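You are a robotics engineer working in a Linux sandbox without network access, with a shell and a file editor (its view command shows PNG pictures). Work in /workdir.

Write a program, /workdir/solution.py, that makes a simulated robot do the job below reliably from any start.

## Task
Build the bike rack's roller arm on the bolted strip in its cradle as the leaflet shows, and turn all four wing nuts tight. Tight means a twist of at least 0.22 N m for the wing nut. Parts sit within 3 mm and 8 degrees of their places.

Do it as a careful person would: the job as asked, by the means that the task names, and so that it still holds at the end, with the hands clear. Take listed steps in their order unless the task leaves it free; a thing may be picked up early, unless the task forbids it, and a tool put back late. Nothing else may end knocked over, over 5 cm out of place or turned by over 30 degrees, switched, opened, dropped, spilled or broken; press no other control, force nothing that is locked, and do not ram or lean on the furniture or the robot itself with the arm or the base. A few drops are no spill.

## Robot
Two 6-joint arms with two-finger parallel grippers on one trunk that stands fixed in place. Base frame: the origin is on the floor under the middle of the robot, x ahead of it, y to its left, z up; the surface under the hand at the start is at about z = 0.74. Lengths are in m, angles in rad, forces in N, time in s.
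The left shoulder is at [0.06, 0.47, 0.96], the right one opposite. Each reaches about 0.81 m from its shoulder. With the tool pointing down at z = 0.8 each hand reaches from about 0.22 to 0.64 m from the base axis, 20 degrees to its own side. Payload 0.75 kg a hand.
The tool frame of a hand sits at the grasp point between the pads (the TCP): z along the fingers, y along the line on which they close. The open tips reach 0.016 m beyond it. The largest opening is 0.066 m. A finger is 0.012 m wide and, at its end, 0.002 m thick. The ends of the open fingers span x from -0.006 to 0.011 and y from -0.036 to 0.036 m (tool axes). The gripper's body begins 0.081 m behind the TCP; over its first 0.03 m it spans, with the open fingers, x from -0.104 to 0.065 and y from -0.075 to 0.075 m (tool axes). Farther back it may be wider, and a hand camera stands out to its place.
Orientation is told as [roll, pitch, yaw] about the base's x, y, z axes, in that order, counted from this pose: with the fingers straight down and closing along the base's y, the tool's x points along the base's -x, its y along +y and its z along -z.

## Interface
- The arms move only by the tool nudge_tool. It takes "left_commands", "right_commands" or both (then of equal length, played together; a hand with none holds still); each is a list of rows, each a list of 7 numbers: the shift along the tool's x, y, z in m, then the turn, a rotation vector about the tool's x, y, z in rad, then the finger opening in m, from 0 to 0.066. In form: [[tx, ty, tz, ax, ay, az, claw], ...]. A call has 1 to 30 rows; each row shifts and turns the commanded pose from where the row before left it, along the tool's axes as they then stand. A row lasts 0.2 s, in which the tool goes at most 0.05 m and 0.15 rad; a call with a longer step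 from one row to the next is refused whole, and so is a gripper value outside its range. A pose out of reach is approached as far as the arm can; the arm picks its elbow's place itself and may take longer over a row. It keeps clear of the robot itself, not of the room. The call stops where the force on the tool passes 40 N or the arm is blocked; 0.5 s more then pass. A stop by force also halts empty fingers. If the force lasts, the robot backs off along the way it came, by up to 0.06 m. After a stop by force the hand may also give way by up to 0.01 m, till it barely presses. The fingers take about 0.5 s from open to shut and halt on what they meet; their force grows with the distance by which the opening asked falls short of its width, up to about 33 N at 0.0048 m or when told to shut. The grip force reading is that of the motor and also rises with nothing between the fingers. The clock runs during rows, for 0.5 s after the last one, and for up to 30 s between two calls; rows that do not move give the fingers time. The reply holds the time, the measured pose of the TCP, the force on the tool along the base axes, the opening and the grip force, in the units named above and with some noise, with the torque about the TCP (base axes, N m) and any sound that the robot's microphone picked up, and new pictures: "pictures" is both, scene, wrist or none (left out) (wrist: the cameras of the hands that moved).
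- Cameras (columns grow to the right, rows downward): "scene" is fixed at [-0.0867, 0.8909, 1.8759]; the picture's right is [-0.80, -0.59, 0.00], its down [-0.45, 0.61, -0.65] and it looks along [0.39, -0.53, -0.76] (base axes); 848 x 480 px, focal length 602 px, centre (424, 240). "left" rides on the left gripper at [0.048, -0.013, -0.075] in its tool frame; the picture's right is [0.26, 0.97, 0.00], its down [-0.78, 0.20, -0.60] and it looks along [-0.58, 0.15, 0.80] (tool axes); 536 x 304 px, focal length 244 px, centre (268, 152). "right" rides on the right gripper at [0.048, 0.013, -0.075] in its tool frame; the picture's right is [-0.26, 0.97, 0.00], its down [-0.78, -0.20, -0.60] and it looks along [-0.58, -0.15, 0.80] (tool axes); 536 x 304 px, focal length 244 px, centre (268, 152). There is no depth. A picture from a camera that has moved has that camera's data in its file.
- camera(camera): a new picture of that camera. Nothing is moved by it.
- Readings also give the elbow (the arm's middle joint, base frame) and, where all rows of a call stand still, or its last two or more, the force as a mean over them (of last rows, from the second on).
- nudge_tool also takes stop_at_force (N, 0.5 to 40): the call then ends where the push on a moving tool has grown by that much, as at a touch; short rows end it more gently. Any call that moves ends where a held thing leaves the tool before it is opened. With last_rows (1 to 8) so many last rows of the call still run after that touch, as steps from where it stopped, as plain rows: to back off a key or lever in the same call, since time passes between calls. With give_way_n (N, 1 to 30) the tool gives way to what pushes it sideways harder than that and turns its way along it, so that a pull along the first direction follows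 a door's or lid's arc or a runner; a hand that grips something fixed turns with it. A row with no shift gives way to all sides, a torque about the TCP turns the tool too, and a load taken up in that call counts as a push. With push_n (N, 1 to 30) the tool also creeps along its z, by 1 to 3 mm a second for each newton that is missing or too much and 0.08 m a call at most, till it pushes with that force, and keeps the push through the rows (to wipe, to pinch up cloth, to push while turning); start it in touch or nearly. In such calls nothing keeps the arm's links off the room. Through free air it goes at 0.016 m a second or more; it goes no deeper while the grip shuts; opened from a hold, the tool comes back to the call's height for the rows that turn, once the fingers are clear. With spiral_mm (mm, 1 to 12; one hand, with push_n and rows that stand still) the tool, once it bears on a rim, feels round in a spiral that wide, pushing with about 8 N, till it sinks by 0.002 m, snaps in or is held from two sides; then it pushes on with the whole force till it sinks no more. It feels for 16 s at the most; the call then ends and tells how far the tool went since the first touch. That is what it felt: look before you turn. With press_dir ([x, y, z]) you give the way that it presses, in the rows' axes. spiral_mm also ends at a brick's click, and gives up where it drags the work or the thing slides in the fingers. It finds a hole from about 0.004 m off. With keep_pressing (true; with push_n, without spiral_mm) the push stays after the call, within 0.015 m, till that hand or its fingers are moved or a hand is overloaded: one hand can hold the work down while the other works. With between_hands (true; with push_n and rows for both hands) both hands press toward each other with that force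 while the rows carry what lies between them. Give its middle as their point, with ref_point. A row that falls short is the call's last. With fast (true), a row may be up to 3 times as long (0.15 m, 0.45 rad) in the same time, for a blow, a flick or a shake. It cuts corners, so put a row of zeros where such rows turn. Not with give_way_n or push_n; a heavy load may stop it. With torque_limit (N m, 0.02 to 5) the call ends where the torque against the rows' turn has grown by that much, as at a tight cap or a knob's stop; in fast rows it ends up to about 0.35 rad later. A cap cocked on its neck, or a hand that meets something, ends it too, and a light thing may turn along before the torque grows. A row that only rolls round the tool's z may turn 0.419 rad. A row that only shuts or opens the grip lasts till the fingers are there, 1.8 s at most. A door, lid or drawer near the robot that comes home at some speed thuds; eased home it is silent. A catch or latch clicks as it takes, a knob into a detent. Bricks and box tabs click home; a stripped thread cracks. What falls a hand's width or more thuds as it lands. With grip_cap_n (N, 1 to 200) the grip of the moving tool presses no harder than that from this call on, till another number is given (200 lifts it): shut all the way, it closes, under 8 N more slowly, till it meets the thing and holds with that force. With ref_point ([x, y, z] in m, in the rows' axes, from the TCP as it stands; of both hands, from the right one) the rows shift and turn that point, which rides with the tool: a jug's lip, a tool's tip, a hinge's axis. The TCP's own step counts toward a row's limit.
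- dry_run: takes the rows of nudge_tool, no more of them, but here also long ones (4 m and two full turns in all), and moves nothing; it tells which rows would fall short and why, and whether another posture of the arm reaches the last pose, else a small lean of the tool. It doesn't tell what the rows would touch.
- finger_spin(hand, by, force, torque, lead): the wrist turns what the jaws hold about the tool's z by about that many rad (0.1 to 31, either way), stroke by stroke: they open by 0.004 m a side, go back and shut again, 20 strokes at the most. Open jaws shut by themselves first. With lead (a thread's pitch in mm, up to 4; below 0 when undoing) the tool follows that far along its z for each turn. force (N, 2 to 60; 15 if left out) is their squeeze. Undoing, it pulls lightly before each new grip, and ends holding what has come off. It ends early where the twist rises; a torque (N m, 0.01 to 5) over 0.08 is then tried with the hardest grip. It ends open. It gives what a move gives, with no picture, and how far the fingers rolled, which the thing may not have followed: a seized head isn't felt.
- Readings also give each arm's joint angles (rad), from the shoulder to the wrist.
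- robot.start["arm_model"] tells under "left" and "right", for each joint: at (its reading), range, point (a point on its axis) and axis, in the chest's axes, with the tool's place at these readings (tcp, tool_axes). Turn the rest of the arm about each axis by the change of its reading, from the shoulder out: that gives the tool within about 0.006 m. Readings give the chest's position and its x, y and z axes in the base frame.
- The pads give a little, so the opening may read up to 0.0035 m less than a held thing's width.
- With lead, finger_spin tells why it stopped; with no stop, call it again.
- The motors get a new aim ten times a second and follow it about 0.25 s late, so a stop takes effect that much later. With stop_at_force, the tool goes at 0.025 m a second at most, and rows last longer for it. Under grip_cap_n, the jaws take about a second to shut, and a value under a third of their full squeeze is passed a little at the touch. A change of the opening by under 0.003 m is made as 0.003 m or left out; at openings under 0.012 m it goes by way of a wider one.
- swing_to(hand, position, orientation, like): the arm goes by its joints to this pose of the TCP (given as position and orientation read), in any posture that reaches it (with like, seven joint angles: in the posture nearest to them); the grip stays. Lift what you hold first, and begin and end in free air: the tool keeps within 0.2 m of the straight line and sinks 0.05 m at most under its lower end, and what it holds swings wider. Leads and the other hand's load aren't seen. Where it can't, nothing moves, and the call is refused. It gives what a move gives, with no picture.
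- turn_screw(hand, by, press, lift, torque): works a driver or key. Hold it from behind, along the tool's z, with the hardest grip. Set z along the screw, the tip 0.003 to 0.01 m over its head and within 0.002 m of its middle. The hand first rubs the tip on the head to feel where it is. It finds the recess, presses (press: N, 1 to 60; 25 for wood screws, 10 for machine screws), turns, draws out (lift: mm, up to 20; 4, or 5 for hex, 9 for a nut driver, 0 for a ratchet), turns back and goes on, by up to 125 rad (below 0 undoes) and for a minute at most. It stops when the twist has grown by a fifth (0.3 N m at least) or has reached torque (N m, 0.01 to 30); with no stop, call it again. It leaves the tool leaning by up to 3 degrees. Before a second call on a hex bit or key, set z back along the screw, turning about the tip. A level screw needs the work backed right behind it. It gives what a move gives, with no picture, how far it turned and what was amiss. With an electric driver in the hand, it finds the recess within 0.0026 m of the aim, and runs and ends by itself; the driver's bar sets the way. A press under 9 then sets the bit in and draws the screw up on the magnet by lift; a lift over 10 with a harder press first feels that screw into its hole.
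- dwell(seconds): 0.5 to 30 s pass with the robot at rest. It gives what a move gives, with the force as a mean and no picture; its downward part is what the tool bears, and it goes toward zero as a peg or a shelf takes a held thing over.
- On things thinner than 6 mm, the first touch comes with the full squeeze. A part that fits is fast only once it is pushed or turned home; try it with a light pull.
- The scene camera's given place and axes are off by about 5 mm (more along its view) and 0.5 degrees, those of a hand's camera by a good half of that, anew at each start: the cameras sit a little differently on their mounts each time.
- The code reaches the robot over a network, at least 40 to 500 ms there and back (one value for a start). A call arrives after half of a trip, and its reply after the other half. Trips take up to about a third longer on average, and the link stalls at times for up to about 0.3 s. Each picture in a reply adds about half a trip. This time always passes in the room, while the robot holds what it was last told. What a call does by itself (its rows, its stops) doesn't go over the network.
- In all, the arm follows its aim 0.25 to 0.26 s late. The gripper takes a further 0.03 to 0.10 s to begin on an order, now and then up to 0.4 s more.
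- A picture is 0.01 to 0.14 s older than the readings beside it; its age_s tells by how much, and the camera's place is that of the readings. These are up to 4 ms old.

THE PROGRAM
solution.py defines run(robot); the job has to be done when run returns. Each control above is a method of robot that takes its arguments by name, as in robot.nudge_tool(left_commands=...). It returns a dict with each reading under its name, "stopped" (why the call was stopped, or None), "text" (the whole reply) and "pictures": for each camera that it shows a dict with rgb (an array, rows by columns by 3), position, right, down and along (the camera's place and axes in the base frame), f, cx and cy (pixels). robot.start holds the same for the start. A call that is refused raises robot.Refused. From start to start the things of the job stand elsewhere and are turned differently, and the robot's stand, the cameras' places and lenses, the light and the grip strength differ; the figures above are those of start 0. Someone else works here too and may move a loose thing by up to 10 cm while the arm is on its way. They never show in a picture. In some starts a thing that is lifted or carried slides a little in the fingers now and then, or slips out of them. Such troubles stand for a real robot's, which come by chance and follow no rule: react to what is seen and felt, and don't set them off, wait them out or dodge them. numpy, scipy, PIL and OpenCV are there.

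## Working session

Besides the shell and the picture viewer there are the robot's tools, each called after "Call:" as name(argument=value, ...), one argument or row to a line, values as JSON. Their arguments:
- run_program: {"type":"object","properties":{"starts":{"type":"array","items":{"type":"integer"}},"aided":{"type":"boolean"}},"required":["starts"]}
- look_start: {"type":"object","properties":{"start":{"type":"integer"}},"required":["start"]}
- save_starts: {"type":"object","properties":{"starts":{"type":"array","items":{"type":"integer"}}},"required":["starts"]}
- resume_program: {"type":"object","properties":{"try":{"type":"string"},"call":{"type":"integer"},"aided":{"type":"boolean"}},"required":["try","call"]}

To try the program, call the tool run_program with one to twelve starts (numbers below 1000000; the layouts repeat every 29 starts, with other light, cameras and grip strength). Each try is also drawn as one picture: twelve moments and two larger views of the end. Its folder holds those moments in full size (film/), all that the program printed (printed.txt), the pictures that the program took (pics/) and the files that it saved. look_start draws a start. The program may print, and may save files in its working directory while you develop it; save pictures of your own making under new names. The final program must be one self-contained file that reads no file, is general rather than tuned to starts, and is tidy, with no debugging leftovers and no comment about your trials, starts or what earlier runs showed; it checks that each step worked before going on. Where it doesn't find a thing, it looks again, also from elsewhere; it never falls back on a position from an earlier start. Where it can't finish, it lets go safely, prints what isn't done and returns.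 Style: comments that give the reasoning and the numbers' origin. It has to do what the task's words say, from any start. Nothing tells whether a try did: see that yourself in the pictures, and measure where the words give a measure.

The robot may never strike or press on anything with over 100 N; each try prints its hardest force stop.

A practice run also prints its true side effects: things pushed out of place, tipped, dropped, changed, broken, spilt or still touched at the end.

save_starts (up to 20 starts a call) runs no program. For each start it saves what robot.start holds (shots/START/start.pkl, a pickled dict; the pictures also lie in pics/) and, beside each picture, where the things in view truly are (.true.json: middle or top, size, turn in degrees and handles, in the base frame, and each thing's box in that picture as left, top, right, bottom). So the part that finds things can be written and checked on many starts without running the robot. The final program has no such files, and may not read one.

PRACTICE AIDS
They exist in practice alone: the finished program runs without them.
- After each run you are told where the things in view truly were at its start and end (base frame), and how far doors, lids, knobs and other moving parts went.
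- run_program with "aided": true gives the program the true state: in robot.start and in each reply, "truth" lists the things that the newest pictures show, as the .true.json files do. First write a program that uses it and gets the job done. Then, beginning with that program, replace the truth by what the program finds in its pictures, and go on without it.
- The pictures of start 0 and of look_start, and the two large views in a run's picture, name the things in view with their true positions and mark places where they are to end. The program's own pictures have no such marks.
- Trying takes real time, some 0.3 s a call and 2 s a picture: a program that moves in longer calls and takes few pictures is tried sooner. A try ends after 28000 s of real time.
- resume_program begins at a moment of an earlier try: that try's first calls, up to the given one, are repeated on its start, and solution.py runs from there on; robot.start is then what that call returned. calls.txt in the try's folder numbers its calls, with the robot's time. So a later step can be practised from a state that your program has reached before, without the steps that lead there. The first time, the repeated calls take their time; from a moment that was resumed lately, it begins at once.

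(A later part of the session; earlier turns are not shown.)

Call:
run_program(
  starts=[124,125,126,127,128,129,130,131,132,133,134,135],
  aided=false,
)

```text
start 124: the program ran to its end; ended at 3075 s after 1586 calls; force stops 0; side effects: none; picture: runs/044_start124/film.png
truly, at the start (base frame, m): top strip middle [0.619, -0.06, 0.768], turned -90.0 degrees; rack roller middle [0.604, 0.292, 0.779], turned -87.0 degrees; nylon washer middle [0.464, 0.285, 0.759], turned -87.0 degrees; nylon washer middle [0.461, 0.351, 0.759], turned -87.0 degrees; short spacer middle [0.399, 0.186, 0.754], turned -87.0 degrees; rack roller middle [0.314, -0.419, 0.757], turned 85.0 degrees; nylon washer middle [0.463, -0.427, 0.759], turned -91.0 degrees; nylon washer middle [0.461, -0.493, 0.759], turned -91.0 degrees; short spacer middle [0.631, -0.461, 0.763], turned -145.0 degrees; rope pulley middle [0.523, -0.409, 0.76], turned 87.0 degrees; long spacer middle [0.565, 0.372, 0.784], turned 14.0 degrees; wing nut middle [0.364, 0.269, 0.757], turned -2.0 degrees; wing nut middle [0.389, 0.363, 0.757], turned 51.0 degrees; wing nut middle [0.353, -0.535, 0.747], turned -76.0 degrees; wing nut middle [0.519, -0.512, 0.756], turned -96.0 degrees; bolted strip middle [0.52, -0.07, 0.823], turned -90.0 degrees
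truly, at the end (base frame, m): top strip middle [0.519, -0.07, 0.861], turned -90.0 degrees; rack roller middle [0.521, 0.173, 0.818], turned -87.0 degrees; rack roller middle [0.518, -0.31, 0.818], turned -90.0 degrees; rope pulley middle [0.519, -0.139, 0.818], turned 85.0 degrees; long spacer middle [0.519, -0.068, 0.818], turned -180.0 degrees; wing nut middle [0.519, -0.069, 0.88], turned -81.0 degrees; wing nut middle [0.519, 0.173, 0.88], turned -130.0 degrees; wing nut middle [0.519, -0.139, 0.88], turned 64.0 degrees; wing nut middle [0.518, -0.31, 0.88], turned 89.0 degrees; left peg board middle [0.499, 0.321, 0.751], turned -87.0 degrees; right peg board middle [0.497, -0.46, 0.752], turned -91.0 degrees
a bolt is not to be seen where it was.
the fingers met something on their way to a wing nut.
The roller arm is built and its four wing nuts are tight.

start 125: the program ran to its end; ended at 2629 s after 1403 calls; force stops 0; side effects: none; picture: runs/044_start125/film.png
truly, at the start (base frame, m): top strip middle [0.62, 0.124, 0.768], turned -90.0 degrees; rack roller middle [0.424, 0.303, 0.77], turned 28.0 degrees; nylon washer middle [0.476, 0.441, 0.759], turned -89.0 degrees; nylon washer middle [0.475, 0.507, 0.759], turned -89.0 degrees; short spacer middle [0.546, 0.442, 0.763], turned -89.0 degrees; rack roller middle [0.686, -0.268, 0.757], turned -87.0 degrees; short spacer middle [0.65, -0.356, 0.759], turned -24.0 degrees; rope pulley middle [0.575, -0.354, 0.756], turned 170.0 degrees; long spacer middle [0.577, 0.517, 0.784], turned -156.0 degrees; wing nut middle [0.36, 0.454, 0.748], turned -6.0 degrees; wing nut middle [0.405, 0.505, 0.76], turned -179.0 degrees; wing nut middle [0.369, -0.242, 0.748],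 turned 34.0 degrees; wing nut middle [0.412, -0.384, 0.748], turned -73.0 degrees; bolted strip middle [0.52, 0.08, 0.823], turned -90.0 degrees; arm cradle middle [0.52, 0.08, 0.76], turned -90.0 degrees; right peg board middle [0.495, -0.31, 0.752], turned -90.0 degrees
truly, at the end (base frame, m): top strip middle [0.52, 0.077, 0.861], turned -91.0 degrees; rack roller middle [0.523, 0.319, 0.818], turned 26.0 degrees; short spacer middle [0.52, 0.008, 0.839], turned 113.0 degrees; rack roller middle [0.518, -0.164, 0.818], turned -130.0 degrees; short spacer middle [0.52, 0.007, 0.797], turned 22.0 degrees; rope pulley middle [0.519, 0.008, 0.818], turned 142.0 degrees; long spacer middle [0.52, 0.077, 0.818], turned 98.0 degrees; wing nut middle [0.52, 0.008, 0.88], turned 7.0 degrees; wing nut middle [0.522, 0.32, 0.88], turned -126.0 degrees; wing nut middle [0.518, -0.163, 0.88], turned 90.0 degrees; wing nut middle [0.52, 0.078, 0.88], turned 53.0 degrees; left peg board middle [0.51, 0.474, 0.751], turned -89.0 degrees; right peg board middle [0.501, -0.311, 0.752], turned -90.0 degrees
the roller does not sit in the fingers as it should.
The roller arm is built and its four wing nuts are tight.

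start 126: the program ran to its end; ended at 3166 s after 1697 calls; force stops 0; side effects: none; picture: runs/044_start126/film.png
truly, at the start (base frame, m): top strip middle [0.623, 0.072, 0.768], turned -85.0 degrees; rack roller middle [0.429, 0.317, 0.77], turned -139.0 degrees; nylon washer middle [0.46, 0.387, 0.759], turned -90.0 degrees; nylon washer middle [0.46, 0.453, 0.759], turned -90.0 degrees; short spacer middle [0.414, 0.244, 0.754], turned 116.0 degrees; rack roller middle [0.626, -0.333, 0.779], turned 23.0 degrees; nylon washer middle [0.46, -0.322, 0.759], turned -95.0 degrees; nylon washer middle [0.454, -0.388, 0.759], turned -95.0 degrees; short spacer middle [0.623, -0.413, 0.763], turned -92.0 degrees; rope pulley middle [0.506, -0.427, 0.755], turned -175.0 degrees; long spacer middle [0.618, 0.443, 0.784], turned 168.0 degrees; wing nut middle [0.339, 0.369, 0.748], turned 2.0 degrees; wing nut middle [0.397, 0.406, 0.757], turned 44.0 degrees; wing nut middle [0.392, -0.29, 0.753], turned 104.0 degrees; wing nut middle [0.378, -0.406, 0.757], turned -152.0 degrees; bolted strip middle [0.52, 0.03, 0.823], turned -90.0 degrees
truly, at the end (base frame, m): top strip middle [0.519, 0.029, 0.861], turned -90.0 degrees; rack roller middle [0.521, 0.27, 0.818], turned -135.0 degrees; short spacer middle [0.52, -0.041, 0.839], turned -47.0 degrees; rack roller middle [0.52, -0.213, 0.818], turned 47.0 degrees; short spacer middle [0.521, -0.041, 0.797], turned -68.0 degrees; rope pulley middle [0.52, -0.041, 0.818], turned -55.0 degrees; long spacer middle [0.52, 0.027, 0.818], turned 179.0 degrees; wing nut middle [0.52, 0.028, 0.88], turned -51.0 degrees; wing nut middle [0.521, 0.27, 0.88], turned 152.0 degrees; wing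 nut middle [0.519, -0.213, 0.88], turned -53.0 degrees; left peg board middle [0.493, 0.419, 0.751], turned -90.0 degrees; right peg board middle [0.49, -0.363, 0.752], turned -93.0 degrees
the fingers closed to 0.0255 m on a wing nut.
the fingers closed to 0.0000 m on a wing nut.
the fingers closed to 0.0000 m on a wing nut.
the fingers closed to 0.0281 m on a wing nut.
row 1 (left hand): the held thing left the tool; the commanded pose is
row 1 (right hand): the held thing left the tool; the commanded pose i
The roller arm is built and its four wing nuts are tight.

start 127: the program ran to its end; ended at 2619 s after 1568 calls; force stops 0; side effects: none; picture: runs/044_start127/film.png
truly, at the start (base frame, m): top strip middle [0.629, -0.074, 0.768], turned -87.0 degrees; rack roller middle [0.42, 0.184, 0.77], turned -14.0 degrees; nylon washer middle [0.461, 0.29, 0.759], turned -85.0 degrees; nylon washer middle [0.456, 0.355, 0.759], turned -85.0 degrees; short spacer middle [0.533, 0.256, 0.76], turned -174.0 degrees; rack roller middle [0.615, -0.425, 0.779], turned -84.0 degrees; nylon washer middle [0.476, -0.441, 0.759], turned -84.0 degrees; nylon washer middle [0.483, -0.506, 0.759], turned -84.0 degrees; short spacer middle [0.557, -0.407, 0.763], turned 81.0 degrees; rope pulley middle [0.609, -0.537, 0.753], turned -156.0 degrees; long spacer middle [0.53, 0.331, 0.784], turned -162.0 degrees; wing nut middle [0.367, 0.266, 0.757], turned -168.0 degrees; wing nut middle [0.401, 0.331, 0.757], turned 157.0 degrees; wing nut middle [0.364, -0.48, 0.748], turned 18.0 degrees; wing nut middle [0.392, -0.531, 0.756], turned 114.0 degrees; bolted strip middle [0.52, -0.07, 0.823], turned -90.0 degrees
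truly, at the end (base frame, m): top strip middle [0.518, -0.069, 0.861], turned -91.0 degrees; short spacer middle [0.516, -0.139, 0.839], turned -59.0 degrees; rack roller middle [0.514, -0.31, 0.818], turned -82.0 degrees; short spacer middle [0.516, -0.139, 0.797], turned 70.0 degrees; rope pulley middle [0.516, -0.139, 0.818], turned -134.0 degrees; long spacer middle [0.517, -0.07, 0.818], turned -137.0 degrees; wing nut middle [0.514, -0.31, 0.88], turned 91.0 degrees; wing nut middle [0.517, -0.069, 0.88], turned 174.0 degrees; wing nut middle [0.516, -0.139, 0.88], turned -130.0 degrees; wing nut middle [0.52, 0.173, 0.88], turned -131.0 degrees; right peg board middle [0.513, -0.471, 0.752], turned -84.0 degrees; left peg board middle [0.49, 0.317, 0.751], turned -84.0 degrees
the fingers closed to 0.0270 m on a wing nut.
the wing nut has slipped out of the left hand.
the fingers closed to 0.0471 m on a wing nut.
The roller arm is built and its four wing nuts are tight.

start 128: the program ran to its end; ended at 2551 s after 1508 calls; force stops 0; side effects: none; picture: runs/044_start128/film.png
truly, at the start (base frame, m): top strip middle [0.63, 0.092, 0.768], turned -89.0 degrees; rack roller middle [0.589, 0.436, 0.779], turned -93.0 degrees; nylon washer middle [0.449, 0.442, 0.759], turned -93.0 degrees; nylon washer middle [0.452, 0.508, 0.759], turned -93.0 degrees; short spacer middle [0.419, 0.306, 0.754], turned -169.0 degrees; rack roller middle [0.588, -0.208, 0.758], turned 165.0 degrees; nylon washer middle [0.46, -0.277, 0.759], turned -90.0 degrees; nylon washer middle [0.46, -0.343, 0.759], turned -90.0 degrees; short spacer middle [0.517, -0.258, 0.763], turned 153.0 degrees; rope pulley middle [0.53, -0.343, 0.764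], turned -90.0 degrees; long spacer middle [0.532, 0.504, 0.784], turned 55.0 degrees; wing nut middle [0.454, 0.548, 0.748], turned 22.0 degrees; wing nut middle [0.622, 0.507, 0.757], turned 29.0 degrees; wing nut middle [0.346, -0.247, 0.748], turned 41.0 degrees; wing nut middle [0.645, -0.329, 0.748], turned -26.0 degrees; left peg board middle [0.486, 0.473, 0.751], turned -93.0 degrees
truly, at the end (base frame, m): top strip middle [0.521, 0.08, 0.861], turned -90.0 degrees; rack roller middle [0.523, 0.32, 0.818], turned -98.0 degrees; short spacer middle [0.52, 0.009, 0.797], turned 142.0 degrees; rack roller middle [0.52, -0.163, 0.818], turned -117.0 degrees; short spacer middle [0.522, 0.009, 0.839], turned 92.0 degrees; rope pulley middle [0.521, 0.009, 0.818], turned -130.0 degrees; long spacer middle [0.521, 0.078, 0.818], turned -38.0 degrees; wing nut middle [0.521, 0.079, 0.88], turned 57.0 degrees; wing nut middle [0.52, -0.163, 0.88], turned -90.0 degrees; wing nut middle [0.522, 0.32, 0.88], turned -128.0 degrees; wing nut middle [0.521, 0.009, 0.88], turned 110.0 degrees; left peg board middle [0.485, 0.473, 0.751], turned -93.0 degrees; right peg board middle [0.495, -0.31, 0.752], turned -90.0 degrees
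the wing nut does not go onto its bolt.
row 4 (left hand): the held thing left the tool; the commanded pose is
The roller arm is built and its four wing nuts are tight.

start 129: the program ran to its end; ended at 4230 s after 2148 calls; force stops 0; side effects: arm top is still touched; picture: runs/044_start129/film.png
truly, at the start (base frame, m): top strip middle [0.529, -0.189, 0.768], turned -91.0 degrees; rack roller middle [0.407, 0.168, 0.779], turned -104.0 degrees; nylon washer middle [0.36, 0.187, 0.759], turned -90.0 degrees; nylon washer middle [0.36, 0.253, 0.759], turned -90.0 degrees; short spacer middle [0.314, 0.109, 0.754], turned -24.0 degrees; rack roller middle [0.512, -0.618, 0.779], turned -62.0 degrees; nylon washer middle [0.36, -0.527, 0.759], turned -90.0 degrees; nylon washer middle [0.36, -0.593, 0.759], turned -90.0 degrees; short spacer middle [0.525, -0.513, 0.763], turned -108.0 degrees; rope pulley middle [0.424, -0.632, 0.754], turned 163.0 degrees; wing nut middle [0.246, 0.254, 0.748], turned -1.0 degrees; wing nut middle [0.307, 0.296, 0.748], turned 174.0 degrees; wing nut middle [0.447, -0.499, 0.757], turned 128.0 degrees; wing nut middle [0.249, -0.612, 0.748], turned 37.0 degrees; bolted strip middle [0.42, -0.17, 0.823], turned -90.0 degrees; arm cradle middle [0.42, -0.17, 0.76], turned -90.0 degrees
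truly, at the end (base frame, m): top strip middle [0.385, -0.148, 0.858], turned 144.0 degrees; rack roller middle [0.582, -0.289, 0.83], turned 125.0 degrees; rack roller middle [0.193, -0.008, 0.799], turned -87.0 degrees; short spacer middle [0.331, -0.108, 0.789], turned 147.0 degrees; long spacer middle [0.386, -0.149, 0.815], turned 170.0 degrees; wing nut middle [0.384, -0.146, 0.876], turned -68.0 degrees; wing nut middle [0.58, -0.287, 0.891], turned 106.0 degrees; wing nut middle [0.188, -0.006, 0.86], turned 21.0 degrees; right peg board middle [0.4, -0.562, 0.752], turned -90.0 degrees; bolted strip middle [0.387, -0.149, 0.82], turned 144.0 degrees; left peg board middle [0.395, 0.221, 0.751], turned -90.0 degrees; arm cradle middle [0.418, -0.17, 0.76], turned -90.0 degrees
row 7 (left hand): the held thing left the tool; the commanded pose is
a bolt is not to be seen where it was.
a bolt is not to be seen where it was.
the wing nut does not sit in the fingers as it should.
the wing nut is not to be seen on its bolt.
the wing nut is not to be seen on its bolt.
the wing nut has slipped out of the right hand.
a bolt is not to be seen where it was.
the wing nut has slipped out of the right hand.
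a strip is not to be seen.
a strip is not to be seen.
a strip is not to be seen.
a strip is not to be seen.
a strip is not to be seen.
a strip is not to be seen.
a strip is not to be seen.
a strip is not to be seen.
a strip is not to be seen.
a strip is not to be seen.
a strip is not to be seen.
a strip is not to be seen.
a strip is not to be seen.
a strip is not to be seen.
a strip is not to be seen.
a strip is not to be seen.
a strip is not to be seen.
a strip is not to be seen.
a strip is not to be seen.
a strip is not to be seen.
Giving up: no wing nut could be brought onto bolt 3. Not done: wing nu

start 130: the program ran to its end; ended at 2419 s after 1458 calls; force stops 0; side effects: none; picture: runs/044_start130/film.png
truly, at the start (base frame, m): top strip middle [0.574, 0.024, 0.768], turned -93.0 degrees; rack roller middle [0.378, 0.247, 0.77], turned 20.0 degrees; nylon washer middle [0.41, 0.337, 0.759], turned -90.0 degrees; nylon washer middle [0.41, 0.403, 0.759], turned -90.0 degrees; short spacer middle [0.48, 0.337, 0.763], turned -90.0 degrees; rack roller middle [0.579, -0.474, 0.779], turned -156.0 degrees; nylon washer middle [0.441, -0.386, 0.759], turned -88.0 degrees; nylon washer middle [0.443, -0.452, 0.759], turned -88.0 degrees; short spacer middle [0.492, -0.429, 0.763], turned -9.0 degrees; rope pulley middle [0.58, -0.39, 0.763], turned 11.0 degrees; long spacer middle [0.639, 0.336, 0.758], turned 87.0 degrees; wing nut middle [0.293, 0.342, 0.748], turned 151.0 degrees; wing nut middle [0.342, 0.429, 0.757], turned -134.0 degrees; wing nut middle [0.367, -0.344, 0.751], turned -16.0 degrees; wing nut middle [0.4, -0.476, 0.757], turned -161.0 degrees; bolted strip middle [0.47, -0.02, 0.823], turned -90.0 degrees
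truly, at the end (base frame, m): top strip middle [0.47, -0.021, 0.861], turned -90.0 degrees; rack roller middle [0.471, 0.221, 0.818], turned 24.0 degrees; short spacer middle [0.47, -0.09, 0.839], turned -106.0 degrees; rack roller middle [0.47, -0.26, 0.818], turned -163.0 degrees; short spacer middle [0.47, -0.089, 0.797], turned -151.0 degrees; rope pulley middle [0.469, -0.09, 0.818], turned 123.0 degrees; long spacer middle [0.47, -0.019, 0.818], turned -98.0 degrees; wing nut middle [0.469, -0.09, 0.88], turned -176.0 degrees; wing nut middle [0.469, -0.261, 0.88], turned -158.0 degrees; wing nut middle [0.47, 0.222, 0.88], turned 57.0 degrees; wing nut middle [0.47, -0.02, 0.88], turned 23.0 degrees; right peg board middle [0.476, -0.418, 0.752], turned -88.0 degrees; left peg board middle [0.445, 0.37, 0.751], turned -90.0 degrees
the fingers closed to 0.0320 m on a wing nut.
The roller arm is built and its four wing nuts are tight.

start 131: the program ran to its end; ended at 3283 s after 1733 calls; force stops 0; side effects: none; picture: runs/044_start131/film.png
truly, at the start (base frame, m): top strip middle [0.62, -0.071, 0.768], turned -90.0 degrees; rack roller middle [0.532, 0.272, 0.779], turned 167.0 degrees; nylon washer middle [0.46, 0.27, 0.759], turned -89.0 degrees; nylon washer middle [0.459, 0.336, 0.759], turned -89.0 degrees; short spacer middle [0.406, 0.184, 0.754], turned -117.0 degrees; rack roller middle [0.615, -0.511, 0.779], turned -152.0 degrees; nylon washer middle [0.46, -0.424, 0.759], turned -93.0 degrees; nylon washer middle [0.457, -0.49, 0.759], turned -93.0 degrees; short spacer middle [0.53, -0.428, 0.763], turned -93.0 degrees; rope pulley middle [0.527, -0.493, 0.764], turned -93.0 degrees; long spacer middle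 [0.559, 0.355, 0.784], turned -15.0 degrees; wing nut middle [0.355, 0.293, 0.757], turned -72.0 degrees; wing nut middle [0.36, 0.365, 0.757], turned -178.0 degrees; wing nut middle [0.617, -0.407, 0.757], turned -115.0 degrees; wing nut middle [0.359, -0.453, 0.757], turned 151.0 degrees; bolted strip middle [0.52, -0.07, 0.823], turned -90.0 degrees
truly, at the end (base frame, m): top strip middle [0.52, -0.069, 0.861], turned -90.0 degrees; rack roller middle [0.523, 0.172, 0.818], turned 168.0 degrees; short spacer middle [0.522, -0.139, 0.839], turned 69.0 degrees; short spacer middle [0.52, -0.14, 0.797], turned -112.0 degrees; rope pulley middle [0.521, -0.14, 0.818], turned -61.0 degrees; long spacer middle [0.521, -0.068, 0.818], turned 1.0 degrees; wing nut middle [0.52, -0.139, 0.88], turned -119.0 degrees; wing nut middle [0.521, -0.069, 0.88], turned 79.0 degrees; wing nut middle [0.522, 0.172, 0.88], turned -129.0 degrees; right peg board middle [0.493, -0.459, 0.752], turned -93.0 degrees; left peg board middle [0.521, 0.31, 0.751], turned -89.0 degrees
the fingers closed to 0.0277 m on a wing nut.
the fingers closed to 0.0250 m on a wing nut.
row 1 (left hand): the held thing left the tool; the commanded pose is
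row 3 (right hand): the held thing left the tool; the commanded pose i
The roller arm is built and its four wing nuts are tight.

start 132: the program ran to its end; ended at 2588 s after 1559 calls; force stops 0; side effects: none; picture: runs/044_start132/film.png
truly, at the start (base frame, m): top strip middle [0.571, 0.096, 0.768], turned -88.0 degrees; rack roller middle [0.546, 0.441, 0.779], turned -91.0 degrees; nylon washer middle [0.406, 0.444, 0.759], turned -91.0 degrees; nylon washer middle [0.408, 0.51, 0.759], turned -91.0 degrees; short spacer middle [0.494, 0.406, 0.761], turned -92.0 degrees; rack roller middle [0.294, -0.375, 0.77], turned 148.0 degrees; nylon washer middle [0.42, -0.281, 0.759], turned -90.0 degrees; nylon washer middle [0.42, -0.347, 0.759], turned -90.0 degrees; short spacer middle [0.467, -0.321, 0.763], turned -87.0 degrees; rope pulley middle [0.551, -0.39, 0.753], turned 56.0 degrees; long spacer middle [0.503, 0.501, 0.784], turned -151.0 degrees; wing nut middle [0.336, 0.445, 0.76], turned 179.0 degrees; wing nut middle [0.287, 0.494, 0.748], turned -41.0 degrees; wing nut middle [0.311, -0.26, 0.748], turned 62.0 degrees; wing nut middle [0.367, -0.393, 0.748], turned 123.0 degrees; bolted strip middle [0.47, 0.08, 0.823], turned -90.0 degrees
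truly, at the end (base frame, m): top strip middle [0.47, 0.082, 0.861], turned -90.0 degrees; rack roller middle [0.47, 0.324, 0.818], turned -91.0 degrees; short spacer middle [0.469, 0.013, 0.797], turned -21.0 degrees; rack roller middle [0.469, -0.16, 0.818], turned 147.0 degrees; rope pulley middle [0.469, 0.012, 0.818], turned 173.0 degrees; long spacer middle [0.47, 0.081, 0.818], turned 74.0 degrees; wing nut middle [0.471, 0.324, 0.88], turned -147.0 degrees; wing nut middle [0.47, 0.082, 0.88], turned 137.0 degrees; left peg board middle [0.443, 0.476, 0.751], turned -91.0 degrees; right peg board middle [0.461, -0.32, 0.752], turned -89.0 degrees
the fingers met something on their way to a wing nut.
the fingers closed to 0.0102 m on a wing nut.
the fingers closed to 0.0288 m on a wing nut.
row 1 (left hand): the held thing left the tool; the commanded pose is
The roller arm is built and its four wing nuts are tight.

start 133: the program ran to its end; ended at 2321 s after 1353 calls; force stops 0; side effects: none; picture: runs/044_start133/film.png
truly, at the start (base frame, m): top strip middle [0.624, 0.174, 0.768], turned -84.0 degrees; rack roller middle [0.595, 0.487, 0.779], turned -90.0 degrees; nylon washer middle [0.455, 0.487, 0.759], turned -90.0 degrees; nylon washer middle [0.455, 0.553, 0.759], turned -90.0 degrees; short spacer middle [0.408, 0.396, 0.754], turned -179.0 degrees; rack roller middle [0.412, -0.207, 0.779], turned -17.0 degrees; nylon washer middle [0.46, -0.227, 0.759], turned -90.0 degrees; nylon washer middle [0.46, -0.293, 0.759], turned -90.0 degrees; short spacer middle [0.506, -0.311, 0.763], turned 179.0 degrees; rope pulley middle [0.641, -0.313, 0.755], turned -134.0 degrees; long spacer middle [0.626,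 0.628, 0.758], turned 178.0 degrees; wing nut middle [0.36, 0.574, 0.757], turned -19.0 degrees; wing nut middle [0.342, 0.528, 0.748], turned 12.0 degrees; wing nut middle [0.342, -0.189, 0.748], turned 59.0 degrees; wing nut middle [0.345, -0.314, 0.748], turned 1.0 degrees; bolted strip middle [0.52, 0.13, 0.823], turned -90.0 degrees
truly, at the end (base frame, m): top strip middle [0.519, 0.132, 0.861], turned -90.0 degrees; rack roller middle [0.519, 0.374, 0.818], turned -91.0 degrees; short spacer middle [0.518, 0.061, 0.797], turned -70.0 degrees; rack roller middle [0.519, -0.109, 0.818], turned -21.0 degrees; short spacer middle [0.519, 0.062, 0.839], turned -178.0 degrees; rope pulley middle [0.518, 0.061, 0.818], turned -92.0 degrees; long spacer middle [0.519, 0.132, 0.818], turned -160.0 degrees; wing nut middle [0.519, -0.11, 0.88], turned -60.0 degrees; wing nut middle [0.519, 0.061, 0.88], turned -122.0 degrees; wing nut middle [0.52, 0.373, 0.88], turned -127.0 degrees; wing nut middle [0.519, 0.131, 0.88], turned 148.0 degrees; left peg board middle [0.489, 0.52, 0.751], turned -90.0 degrees
the fingers closed to 0.0029 m on a wing nut.
The roller arm is built and its four wing nuts are tight.

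start 134: the program ran to its end; ended at 2380 s after 1455 calls; force stops 0; side effects: none; picture: runs/044_start134/film.png
truly, at the start (base frame, m): top strip middle [0.622, 0.168, 0.768], turned -92.0 degrees; rack roller middle [0.397, 0.474, 0.779], turned -174.0 degrees; nylon washer middle [0.448, 0.49, 0.759], turned -90.0 degrees; nylon washer middle [0.449, 0.556, 0.759], turned -90.0 degrees; short spacer middle [0.392, 0.344, 0.754], turned -83.0 degrees; rack roller middle [0.609, -0.286, 0.779], turned 117.0 degrees; nylon washer middle [0.46, -0.227, 0.759], turned -90.0 degrees; nylon washer middle [0.46, -0.293, 0.759], turned -90.0 degrees; short spacer middle [0.517, -0.198, 0.763], turned 66.0 degrees; rope pulley middle [0.529, -0.332, 0.754], turned -73.0 degrees; long spacer middle [0.591, 0.635, 0.758], turned -173.0 degrees; wing nut middle [0.504, 0.511, 0.757], turned -12.0 degrees; wing nut middle [0.409, 0.597, 0.748], turned 108.0 degrees; wing nut middle [0.374, -0.208, 0.757], turned -157.0 degrees; wing nut middle [0.374, -0.334, 0.748], turned 71.0 degrees; bolted strip middle [0.52, 0.13, 0.823], turned -90.0 degrees
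truly, at the end (base frame, m): top strip middle [0.518, 0.13, 0.861], turned -90.0 degrees; rack roller middle [0.52, 0.371, 0.818], turned -175.0 degrees; short spacer middle [0.52, 0.061, 0.797], turned 21.0 degrees; rack roller middle [0.519, -0.111, 0.818], turned 13.0 degrees; short spacer middle [0.519, 0.06, 0.839], turned 10.0 degrees; rope pulley middle [0.519, 0.061, 0.818], turned 85.0 degrees; long spacer middle [0.519, 0.13, 0.818], turned -158.0 degrees; wing nut middle [0.519, -0.111, 0.88], turned -77.0 degrees; wing nut middle [0.52, 0.13, 0.88], turned -9.0 degrees; wing nut middle [0.52, 0.372, 0.88], turned -129.0 degrees; wing nut middle [0.519, 0.04, 0.877], turned 103.0 degrees; left peg board middle [0.483, 0.524, 0.751], turned -91.0 degrees
the roller has slipped out of the right hand.
the wing nut has slipped out of the left hand.
the wing nut is not to be seen on its bolt.
the wing nut is not to be seen on its bolt.
the wing nut is not to be seen on its bolt.
the wing nut is not to be seen on its bolt.
Giving up: the wing nut on bolt 3 could not be tightened. Not done: wi

start 135: the program ran to its end; ended at 2385 s after 1409 calls; force stops 0; side effects: none; picture: runs/044_start135/film.png
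truly, at the start (base frame, m): top strip middle [0.625, 0.138, 0.768], turned -90.0 degrees; rack roller middle [0.581, 0.411, 0.757], turned -10.0 degrees; nylon washer middle [0.46, 0.487, 0.759], turned -90.0 degrees; nylon washer middle [0.46, 0.553, 0.759], turned -90.0 degrees; short spacer middle [0.535, 0.458, 0.763], turned 71.0 degrees; rack roller middle [0.609, -0.249, 0.779], turned -6.0 degrees; nylon washer middle [0.46, -0.227, 0.759], turned -90.0 degrees; nylon washer middle [0.46, -0.293, 0.759], turned -90.0 degrees; short spacer middle [0.509, -0.224, 0.763], turned -22.0 degrees; rope pulley middle [0.559, -0.338, 0.753], turned 101.0 degrees; long spacer middle [0.628, 0.546, 0.784], turned 108.0 degrees; wing nut middle [0.361, 0.523, 0.757], turned -37.0 degrees; wing nut middle [0.531, 0.526, 0.757], turned -139.0 degrees; wing nut middle [0.366, -0.246, 0.757], turned -133.0 degrees; wing nut middle [0.344, -0.328, 0.748], turned 1.0 degrees; bolted strip middle [0.52, 0.13, 0.823], turned -90.0 degrees
truly, at the end (base frame, m): top strip middle [0.517, 0.13, 0.861], turned -90.0 degrees; rack roller middle [0.52, 0.372, 0.818], turned 134.0 degrees; short spacer middle [0.519, 0.06, 0.797], turned 158.0 degrees; rack roller middle [0.517, -0.11, 0.818], turned -5.0 degrees; rope pulley middle [0.518, 0.061, 0.818], turned 174.0 degrees; long spacer middle [0.518, 0.132, 0.818], turned 59.0 degrees; wing nut middle [0.518, 0.061, 0.88], turned -23.0 degrees; wing nut middle [0.519, 0.372, 0.88], turned -108.0 degrees; wing nut middle [0.517, -0.111, 0.88], turned 83.0 degrees; wing nut middle [0.518, 0.131, 0.88], turned 54.0 degrees; left peg board middle [0.499, 0.516, 0.751], turned -89.0 degrees; plywood spacer middle [0.148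, -0.853, 0.931], turned 92.0 degrees
the fingers closed to 0.0100 m on a wing nut.
row 3 (right hand): the held thing left the tool; the commanded pose i
the fingers closed to 0.0103 m on a wing nut.
the wing nut has slipped out of the left hand.
row 7 (left hand): the held thing left the tool; the commanded pose is
The roller arm is built and its four wing nuts are tight.
```

```bash
cd /workdir; python3 d.py 044_start134 trouble,move | tail -12 | cut -c1-200; echo; python3 d.py 044_start129 trouble,move,cradle | tail -50 | head -32 | cut -c1-200; python3 d.py 044_start129 state | tail -5;  python3 d.py 044_start134 state | tail -3
```

```text
1006 move wing nut 1 left cost=4.69 at=[0.410 0.599 0.748]t90 stop=[0.364 0.181 0.748]t90 tool=[0.420 0.586 0.765]t180
1023 trouble the wing nut has slipped out of the left hand
1037 move wing nut 1 left cost=2.53 at=[0.408 0.613 0.746]t121 stop=[0.414 0.082 0.753]t26 tool=[0.410 0.625 0.754]t141
1065 move wing nut 1 left cost=0.02 at=[0.407 0.082 0.751]t0 stop=None tool=[0.405 0.082 0.763]t172
1243 move wing nut 2 right cost=4.85 at=[0.380 -0.333 0.747]t90 stop=[0.365 -0.119 0.749]t85 tool=[0.389 -0.323 0.763]t170
1271 move wing nut 2 right cost=1.28 at=[0.361 -0.122 0.749]t83 stop=None tool=[0.362 -0.132 0.762]t134
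1277 move wing nut 2 right cost=4.57 at=[0.362 -0.121 0.747]t90 stop=[0.415 0.032 0.753]t26 tool=[0.364 -0.130 0.756]t172
1319 move wing nut 2 left cost=0.25 at=[0.406 0.026 0.751]t0 stop=None tool=[0.407 0.032 0.761]t157
1371 trouble the wing nut is not to be seen on its bolt
1395 trouble the wing nut is not to be seen on its bolt
1407 trouble the wing nut is not to be seen on its bolt
1431 trouble the wing nut is not to be seen on its bolt

503 move wing nut 0 left cost=0.00 at=[0.306 0.037 0.751]t0 stop=None tool=[0.307 0.034 0.765]t180
698 move wing nut 3 right cost=4.58 at=[0.446 -0.498 0.757]t90 stop=[0.307 -0.120 0.748]t96 tool=[0.460 -0.510 0.767]t170
704 move wing nut 3 right cost=1.71 at=[0.453 -0.501 0.757]t90 stop=None tool=[0.462 -0.495 0.769]t127
896 move wing nut 1 right cost=4.69 at=[0.248 -0.613 0.748]t82 stop=[0.257 -0.120 0.751]t74 tool=[0.263 -0.608 0.765]t170
925 move wing nut 1 left cost=5.50 at=[0.243 0.254 0.747]t90 stop=[0.257 -0.020 0.753]t57 tool=[0.260 0.245 0.762]t140
968 move wing nut 1 right cost=3.07 at=[0.266 -0.030 0.746]t117 stop=[0.307 0.030 0.753]t26 tool=[0.269 -0.043 0.754]t138
996 move wing nut 1 right cost=0.00 at=[0.309 0.023 0.751]t0 stop=None tool=[0.309 0.023 0.765]t180
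1186 move wing nut 2 right cost=6.00 at=[0.260 -0.122 0.747]t90 stop=[0.307 0.030 0.748]t90 tool=[0.277 -0.123 0.760]t180
1210 move wing nut 2 left cost=5.90 at=[0.308 0.031 0.747]t90 stop=[0.257 -0.070 0.753]t26 tool=[0.306 0.041 0.756]t165
1231 trouble a move was stopped: stopped in row 7 (left hand): the held thing left the tool; the commanded pose is now the measured one
1247 move wing nut 2 left cost=4.79 at=[0.300 0.150 0.759]t139 stop=[0.307 0.080 0.752]t139 tool=[0.288 0.148 0.771]t180
1263 move wing nut 2 left cost=2.63 at=[0.280 0.093 0.746]t121 stop=[0.307 -0.120 0.753]t26 tool=[0.283 0.105 0.754]t142
1290 move wing nut 2 right cost=0.00 at=[0.308 -0.117 0.751]t0 stop=None tool=[0.308 -0.120 0.762]t180
1341 trouble a bolt is not to be seen where it was
1378 cradle shares=0.16 0.16 0.17 0.16 0.19 0.18 0.19 0.24 0.23 0.33 0.36 0.34 0.28 0.23 0.21 0.19 0.16 0.19 0.15 0.17 0.17 off=[0.9 0.9 0.0]
1378 move wing nut 2 right cost=0.50 at=[0.308 -0.120 0.751]t0 stop=None tool=[0.302 -0.120 0.762]t180
1413 trouble a bolt is not to be seen where it was
1450 cradle shares=0.16 0.16 0.16 0.17 0.17 0.18 0.21 0.20 0.24 0.27 0.29 0.29 0.23 0.19 0.18 0.16 0.15 0.15 0.15 0.14 0.15 off=[0.9 -0.3 0.0]
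1450 move wing nut 2 right cost=1.12 at=[0.301 -0.120 0.751]t0 stop=None tool=[0.301 -0.120 0.763]t172
1476 trouble the wing nut does not sit in the fingers as it should
1492 move wing nut 2 right cost=1.55 at=[0.312 -0.140 0.751]t0 stop=None tool=[0.313 -0.134 0.765]t180
1549 trouble the wing nut is not to be seen on its bolt
1571 trouble the wing nut is not to be seen on its bolt
1590 move wing nut 2 right cost=-3.00 at=[0.418 -0.166 0.880]t0 stop=None tool=[0.413 -0.162 0.894]t180
1604 trouble the wing nut has slipped out of the right hand
1619 move wing nut 2 right cost=0.06 at=[0.273 -0.271 0.751]t0 stop=None tool=[0.273 -0.270 0.768]t180
1638 move wing nut 2 right cost=-0.35 at=[0.425 -0.185 0.877]t82 stop=[0.318 -0.122 0.753]t14 tool=[0.424 -0.172 0.885]t158
1642 move wing nut 2 right cost=-2.87 at=[0.425 -0.188 0.881]t9 stop=None tool=[0.426 -0.182 0.892]t175
1663 trouble a bolt is not to be seen where it was
1669 trouble the wing nut has slipped out of the right hand
1706 trouble a strip is not to be seen
1729 trouble a strip is not to be seen
[(66, ('washer on bolt 1',)), (101, ('washer on bolt 4',)), (135, ('short spacer on bolt 3',)), (171, ('roller on bolt 1',)), (207, ('roller on bolt 4',)), (242, ('pulley on bolt 3',)), (278, ('washer on bolt 1',)), (310, ('washer on bolt 4',)), (356, ('short spacer on bolt 3',)), (389, ('long spacer on bolt 2',)), (425, ('top strip on the bolts',)), (475, ('wing nut tight on bolt 1',)), (698, ('wing nut tight on bolt 4',)), (896, ('wing nut tight on bolt 2',)), (1186, ('wing nut tight on bolt 3',))]
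[(64, ('washer on bolt 1',)), (98, ('washer on bolt 4',)), (132, ('short spacer on bolt 3',)), (169, ('roller on bolt 1',)), (222, ('roller on bolt 4',)), (288, ('pulley on bolt 3',)), (323, ('washer on bolt 1',)), (354, ('washer on bolt 4',)), (386, ('short spacer on bolt 3',)), (421, ('long spacer on bolt 2',)), (478, ('top strip on the bolts',)), (526, ('wing nut tight on bolt 1',)), (727, ('wing nut tight on bolt 4',)), (1006, ('wing nut tight on bolt 2',)), (1243, ('wing nut tight on bolt 3',))]
```

View /workdir/runs/044_start129/film.png

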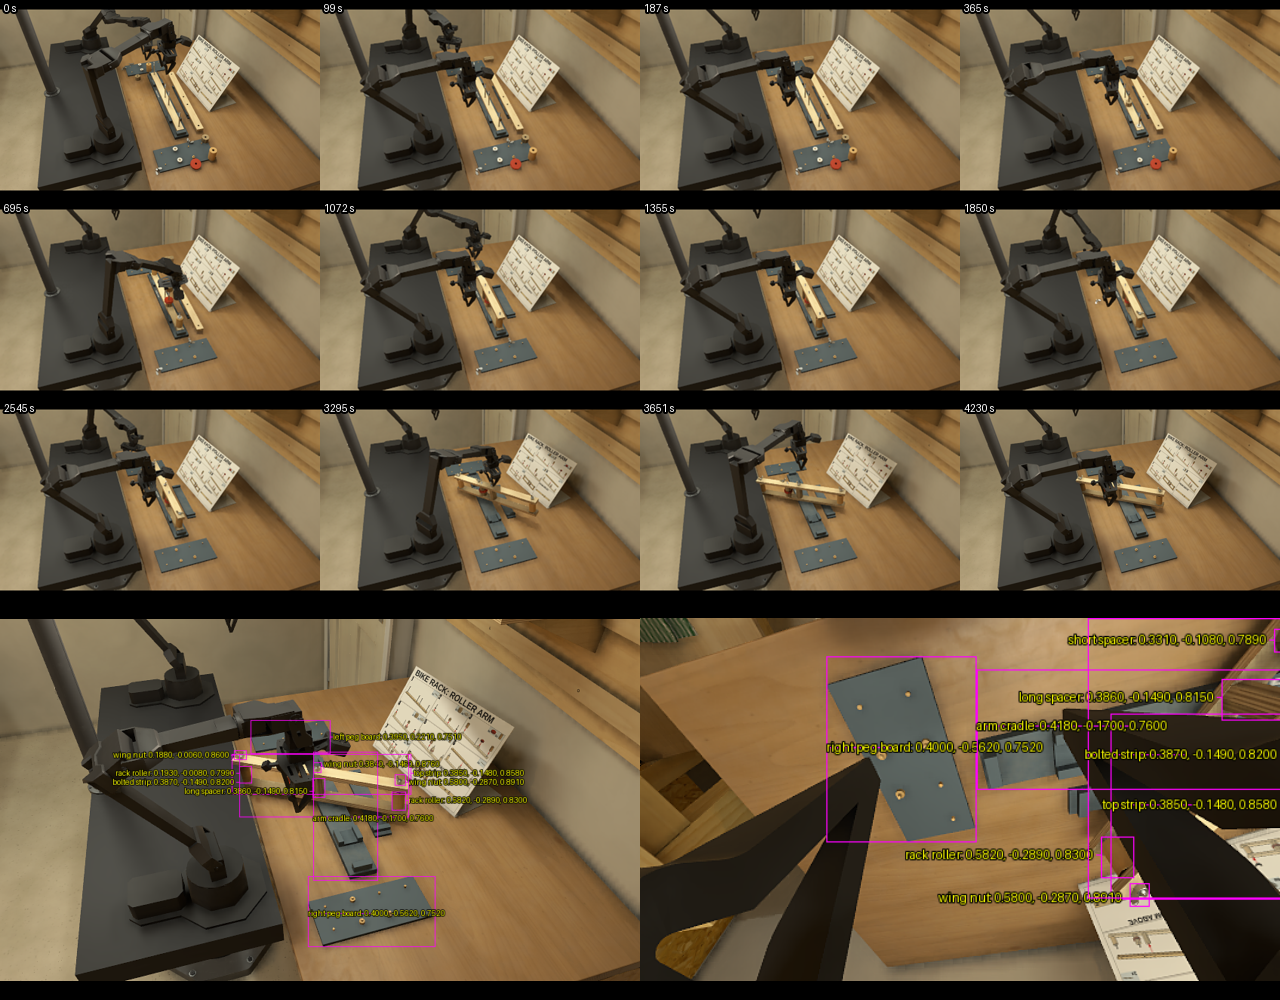

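```bash
cd /workdir; python3 d.py 044_start129 bolt,pressed,nut,found,recognise,second,before,strip 1290 1665 | cut -c1-190 | head -120
```

```text
1290 recognise wing nut scores=0.48 0.14 shares=0.68 0.30 now=[0.5 -0.7 0.7][-2 -1 -1] [7.0 -12.2 -7.3][94 102 68]
1298 recognise wing nut scores=0.52 0.48 shares=0.63 0.63 now=[0.8 0.9 -0.1][-0 -2 -3] [0.9 1.2 0.9][-4 1 178]
1310 bolt 2 score=0.73 share=0.79 count=139 now=[0.1 0.5 -1.4][0 -0 -0]
1315 second share=0.56 off=[0.7 -0.2 -0.4]
1316 before off=[0.1 -0.1 17.1]
1318 pressed wing nut depth=[4.3] off=[1.7 0.8 9.7] tilt=0.04
1320 pressed wing nut depth=[4.0] off=[1.5 1.0 10.0] tilt=0.02
1323 bolt 2 score=0.51 share=0.53 count=160 now=[2.1 2.3 1.2][-0 -0 1]
1328 second share=0.48 off=[0.0 -0.4 0.2]
1331 before off=[-0.3 -1.4 15.6]
1333 pressed wing nut depth=[0.6] off=[2.1 -0.8 13.4] tilt=0.05
1336 bolt 2 score=0.44 share=0.32 count=160 now=[-5.2 -6.3 -0.1][-0 -0 -0]
1338 bolt 2 score=0.42 share=0.38 count=125 now=[-7.4 -6.5 0.2][0 -0 -0]
1341 bolt 2 score=0.44 share=0.31 count=160 now=[-6.0 0.2 0.4][-0 -0 0]
1356 recognise wing nut scores=0.55 0.48 shares=0.66 0.64 now=[1.0 -0.3 -0.1][-1 1 -0] [0.5 -0.1 -1.8][6 1 -3]
1382 recognise wing nut scores=0.55 0.41 shares=0.65 0.45 now=[-0.2 -0.2 -0.1][-1 1 -0] [0.6 0.8 2.5][-27 6 13]
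1395 bolt 2 score=0.32 share=0.38 count=160 now=[-0.3 -1.0 1.2][0 -0 -0]
1399 second share=0.29 off=[0.4 -0.2 0.2]
1402 before off=[-2.7 0.2 14.3]
1404 pressed wing nut depth=[-1.1] off=[3.2 0.7 15.1] tilt=0.03
1407 bolt 2 score=0.27 share=0.19 count=160 now=[-8.5 -2.2 0.0][-0 -0 0]
1410 bolt 2 score=0.26 share=0.15 count=160 now=[-12.0 1.6 -0.1][0 0 -0]
1413 bolt 2 score=0.25 share=0.33 count=160 now=[-14.0 3.4 -0.2][-0 0 0]
1428 recognise wing nut scores=0.57 0.48 shares=0.67 0.65 now=[0.1 -0.2 -0.0][-2 1 2] [-0.8 0.1 -3.0][-1 -2 -179]
1454 recognise wing nut scores=0.42 0.40 shares=0.53 0.53 now=[-0.9 0.3 0.0][1 -0 -0] [-0.4 0.2 -1.0][-0 -2 180]
1465 bolt 2 score=0.57 share=0.38 count=160 now=[-3.0 2.4 1.8][0 -0 -0]
1469 second share=0.37 off=[-0.2 -0.6 0.4]
1474 before off=[1.3 2.1 18.8]
1492 recognise wing nut scores=0.17 0.49 shares=0.24 0.65 now=[-0.1 -4.4 -0.1][2 2 -5] [-4.5 -10.5 -1.2][3 1 179]
1496 recognise wing nut scores=0.58 0.55 shares=0.65 0.66 now=[-0.1 -0.4 -0.2][-0 2 -1] [-0.0 -0.2 -1.0][0 3 -0]
1507 bolt 2 score=0.54 share=0.58 count=135 now=[1.7 -2.1 -0.8][-0 0 1]
1512 second share=0.31 off=[0.5 0.0 0.4]
1514 before off=[0.4 1.5 17.4]
1516 pressed wing nut depth=[3.8] off=[0.7 1.9 10.2] tilt=0.71
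1521 bolt 2 score=0.46 share=0.40 count=160 now=[4.3 -4.8 0.1][-1 0 1]
1526 second share=0.18 off=[-0.4 -0.8 -0.6]
1527 before off=[0.5 1.9 17.6]
1529 pressed wing nut depth=[6.2] off=[0.3 0.9 7.8] tilt=0.02
1534 nut 2 1 share=0.51 score=0.57 now=[-0.1 1.6 -0.4][-1 3 -0] height=[6.7]
1534 nut 2 1 share=0.58 score=0.64 now=[0.9 1.7 -0.9][3 5 173] height=[6.2]
1538 nut 2 1 share=0.50 score=0.70 now=[-0.4 -0.8 -0.0][-7 -6 8] height=[7.4]
1540 nut 2 2 share=0.49 score=0.69 now=[-0.5 0.5 -1.1][-1 -1 1] height=[6.2]
1547 nut 2 1 share=0.31 score=0.43 now=[0.3 2.8 -0.0][-4 -6 -21] height=[6.3]
1547 nut 2 1 share=0.32 score=0.46 now=[-0.2 1.6 -0.0][-7 -16 140] height=[6.5]
1547 nut 2 1 share=0.45 score=0.49 now=[11.9 -0.7 -0.6][6 3 169] height=[5.7]
1549 nut 2 2 share=0.26 score=0.33 now=[2.5 0.7 -0.1][-2 -3 -0] height=[6.5]
1549 nut 2 2 share=0.26 score=0.40 now=[-1.7 3.5 -0.6][-1 1 107] height=[5.9]
1549 nut 2 2 share=0.34 score=0.46 now=[1.9 5.0 1.2][16 -4 126] height=[8.1]
1556 bolt 2 score=0.58 share=0.48 count=160 now=[-11.2 4.2 1.5][-0 -0 1]
1556 nut 2 1 share=0.25 score=0.44 now=[4.2 -0.2 3.1][3 2 -2] height=[11.6]
1556 nut 2 1 share=0.29 score=0.48 now=[0.4 1.4 -0.3][-10 1 128] height=[8.3]
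1556 nut 2 1 share=0.48 score=0.70 now=[7.7 4.4 0.2][0 1 158] height=[8.7]
1560 nut 2 1 share=0.57 score=0.73 now=[1.3 0.5 0.0][1 2 0] height=[7.7]
1562 nut 2 2 share=0.51 score=0.71 now=[0.1 -0.5 -0.7][-0 2 -0] height=[6.6]
1569 nut 2 1 share=0.20 score=0.21 now=[0.2 1.0 -0.0][2 -7 0] height=[6.3]
1569 nut 2 1 share=0.31 score=0.32 now=[2.3 0.4 0.0][1 3 131] height=[6.2]
1569 nut 2 1 share=0.40 score=0.44 now=[13.5 0.5 -0.6][3 13 3] height=[5.9]
1571 nut 2 2 share=0.22 score=0.23 now=[-0.8 -0.2 -0.1][3 -8 -20] height=[6.3]
1571 nut 2 2 share=0.21 score=0.22 now=[-0.4 0.9 -1.1][-7 -3 124] height=[5.2]
1571 nut 2 2 share=0.27 score=0.38 now=[-14.5 2.2 -4.2][-1 -3 20] height=[2.1]
1578 bolt 2 score=0.51 share=0.59 count=160 now=[-9.1 6.2 -1.0][0 0 0]
1578 nut 2 1 share=0.25 score=0.33 now=[1.7 -0.1 1.2][6 -0 -14] height=[7.3]
1578 nut 2 1 share=0.30 score=0.42 now=[1.5 -0.1 1.0][-8 13 146] height=[7.3]
1578 nut 2 1 share=0.32 score=0.49 now=[-2.5 -3.2 1.4][-1 -1 150] height=[7.5]
1578 bolt 2 score=0.47 share=0.53 count=160 now=[-9.1 5.3 -1.8][-0 -0 0]
1578 nut 2 1 share=0.28 score=0.45 now=[3.0 -0.1 0.9][4 1 -22] height=[6.1]
1578 nut 2 1 share=0.31 score=0.47 now=[3.5 -2.7 -1.2][-1 8 149] height=[4.1]
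1578 nut 2 1 share=0.30 score=0.45 now=[4.4 -1.9 -1.2][0 -4 149] height=[4.0]
1590 found wing nut at=[0.418 -0.166 0.877]t3 score=0.43
1594 recognise wing nut scores=0.38 0.35 shares=0.58 0.58 now=[-0.5 -2.1 -0.0][-2 -0 2] [-0.5 -2.1 0.2][-3 -0 2]
1619 found wing nut at=[0.273 -0.271 0.750]t2 score=0.43
1625 recognise wing nut scores=0.11 0.09 shares=0.31 0.32 now=[-1.1 6.8 0.1][1 1 0] [-4.0 11.6 5.8][-65 17 155]
1638 found wing nut at=[0.425 -0.185 0.877]t82 score=0.37
1642 recognise wing nut scores=0.23 0.41 shares=0.24 0.57 now=[1.8 4.6 0.0][-0 0 1] [0.1 -2.7 -1.0][72 -32 -36]
1646 recognise wing nut scores=0.31 0.24 shares=0.43 0.47 now=[-1.9 -0.9 -0.3][1 1 -0] [-0.4 -0.1 -5.2][-1 1 -0]
1657 bolt 2 score=0.13 share=0.11 count=160 now=[0.7 1.3 -0.1][-0 0 1]
1660 bolt 2 score=0.03 share=0.09 count=160 now=[-0.8 -0.3 -0.0][-0 0 0]
1663 bolt 2 score=0.34 share=0.16 count=160 now=[-9.0 -12.6 -0.2][-0 -0 0]
```

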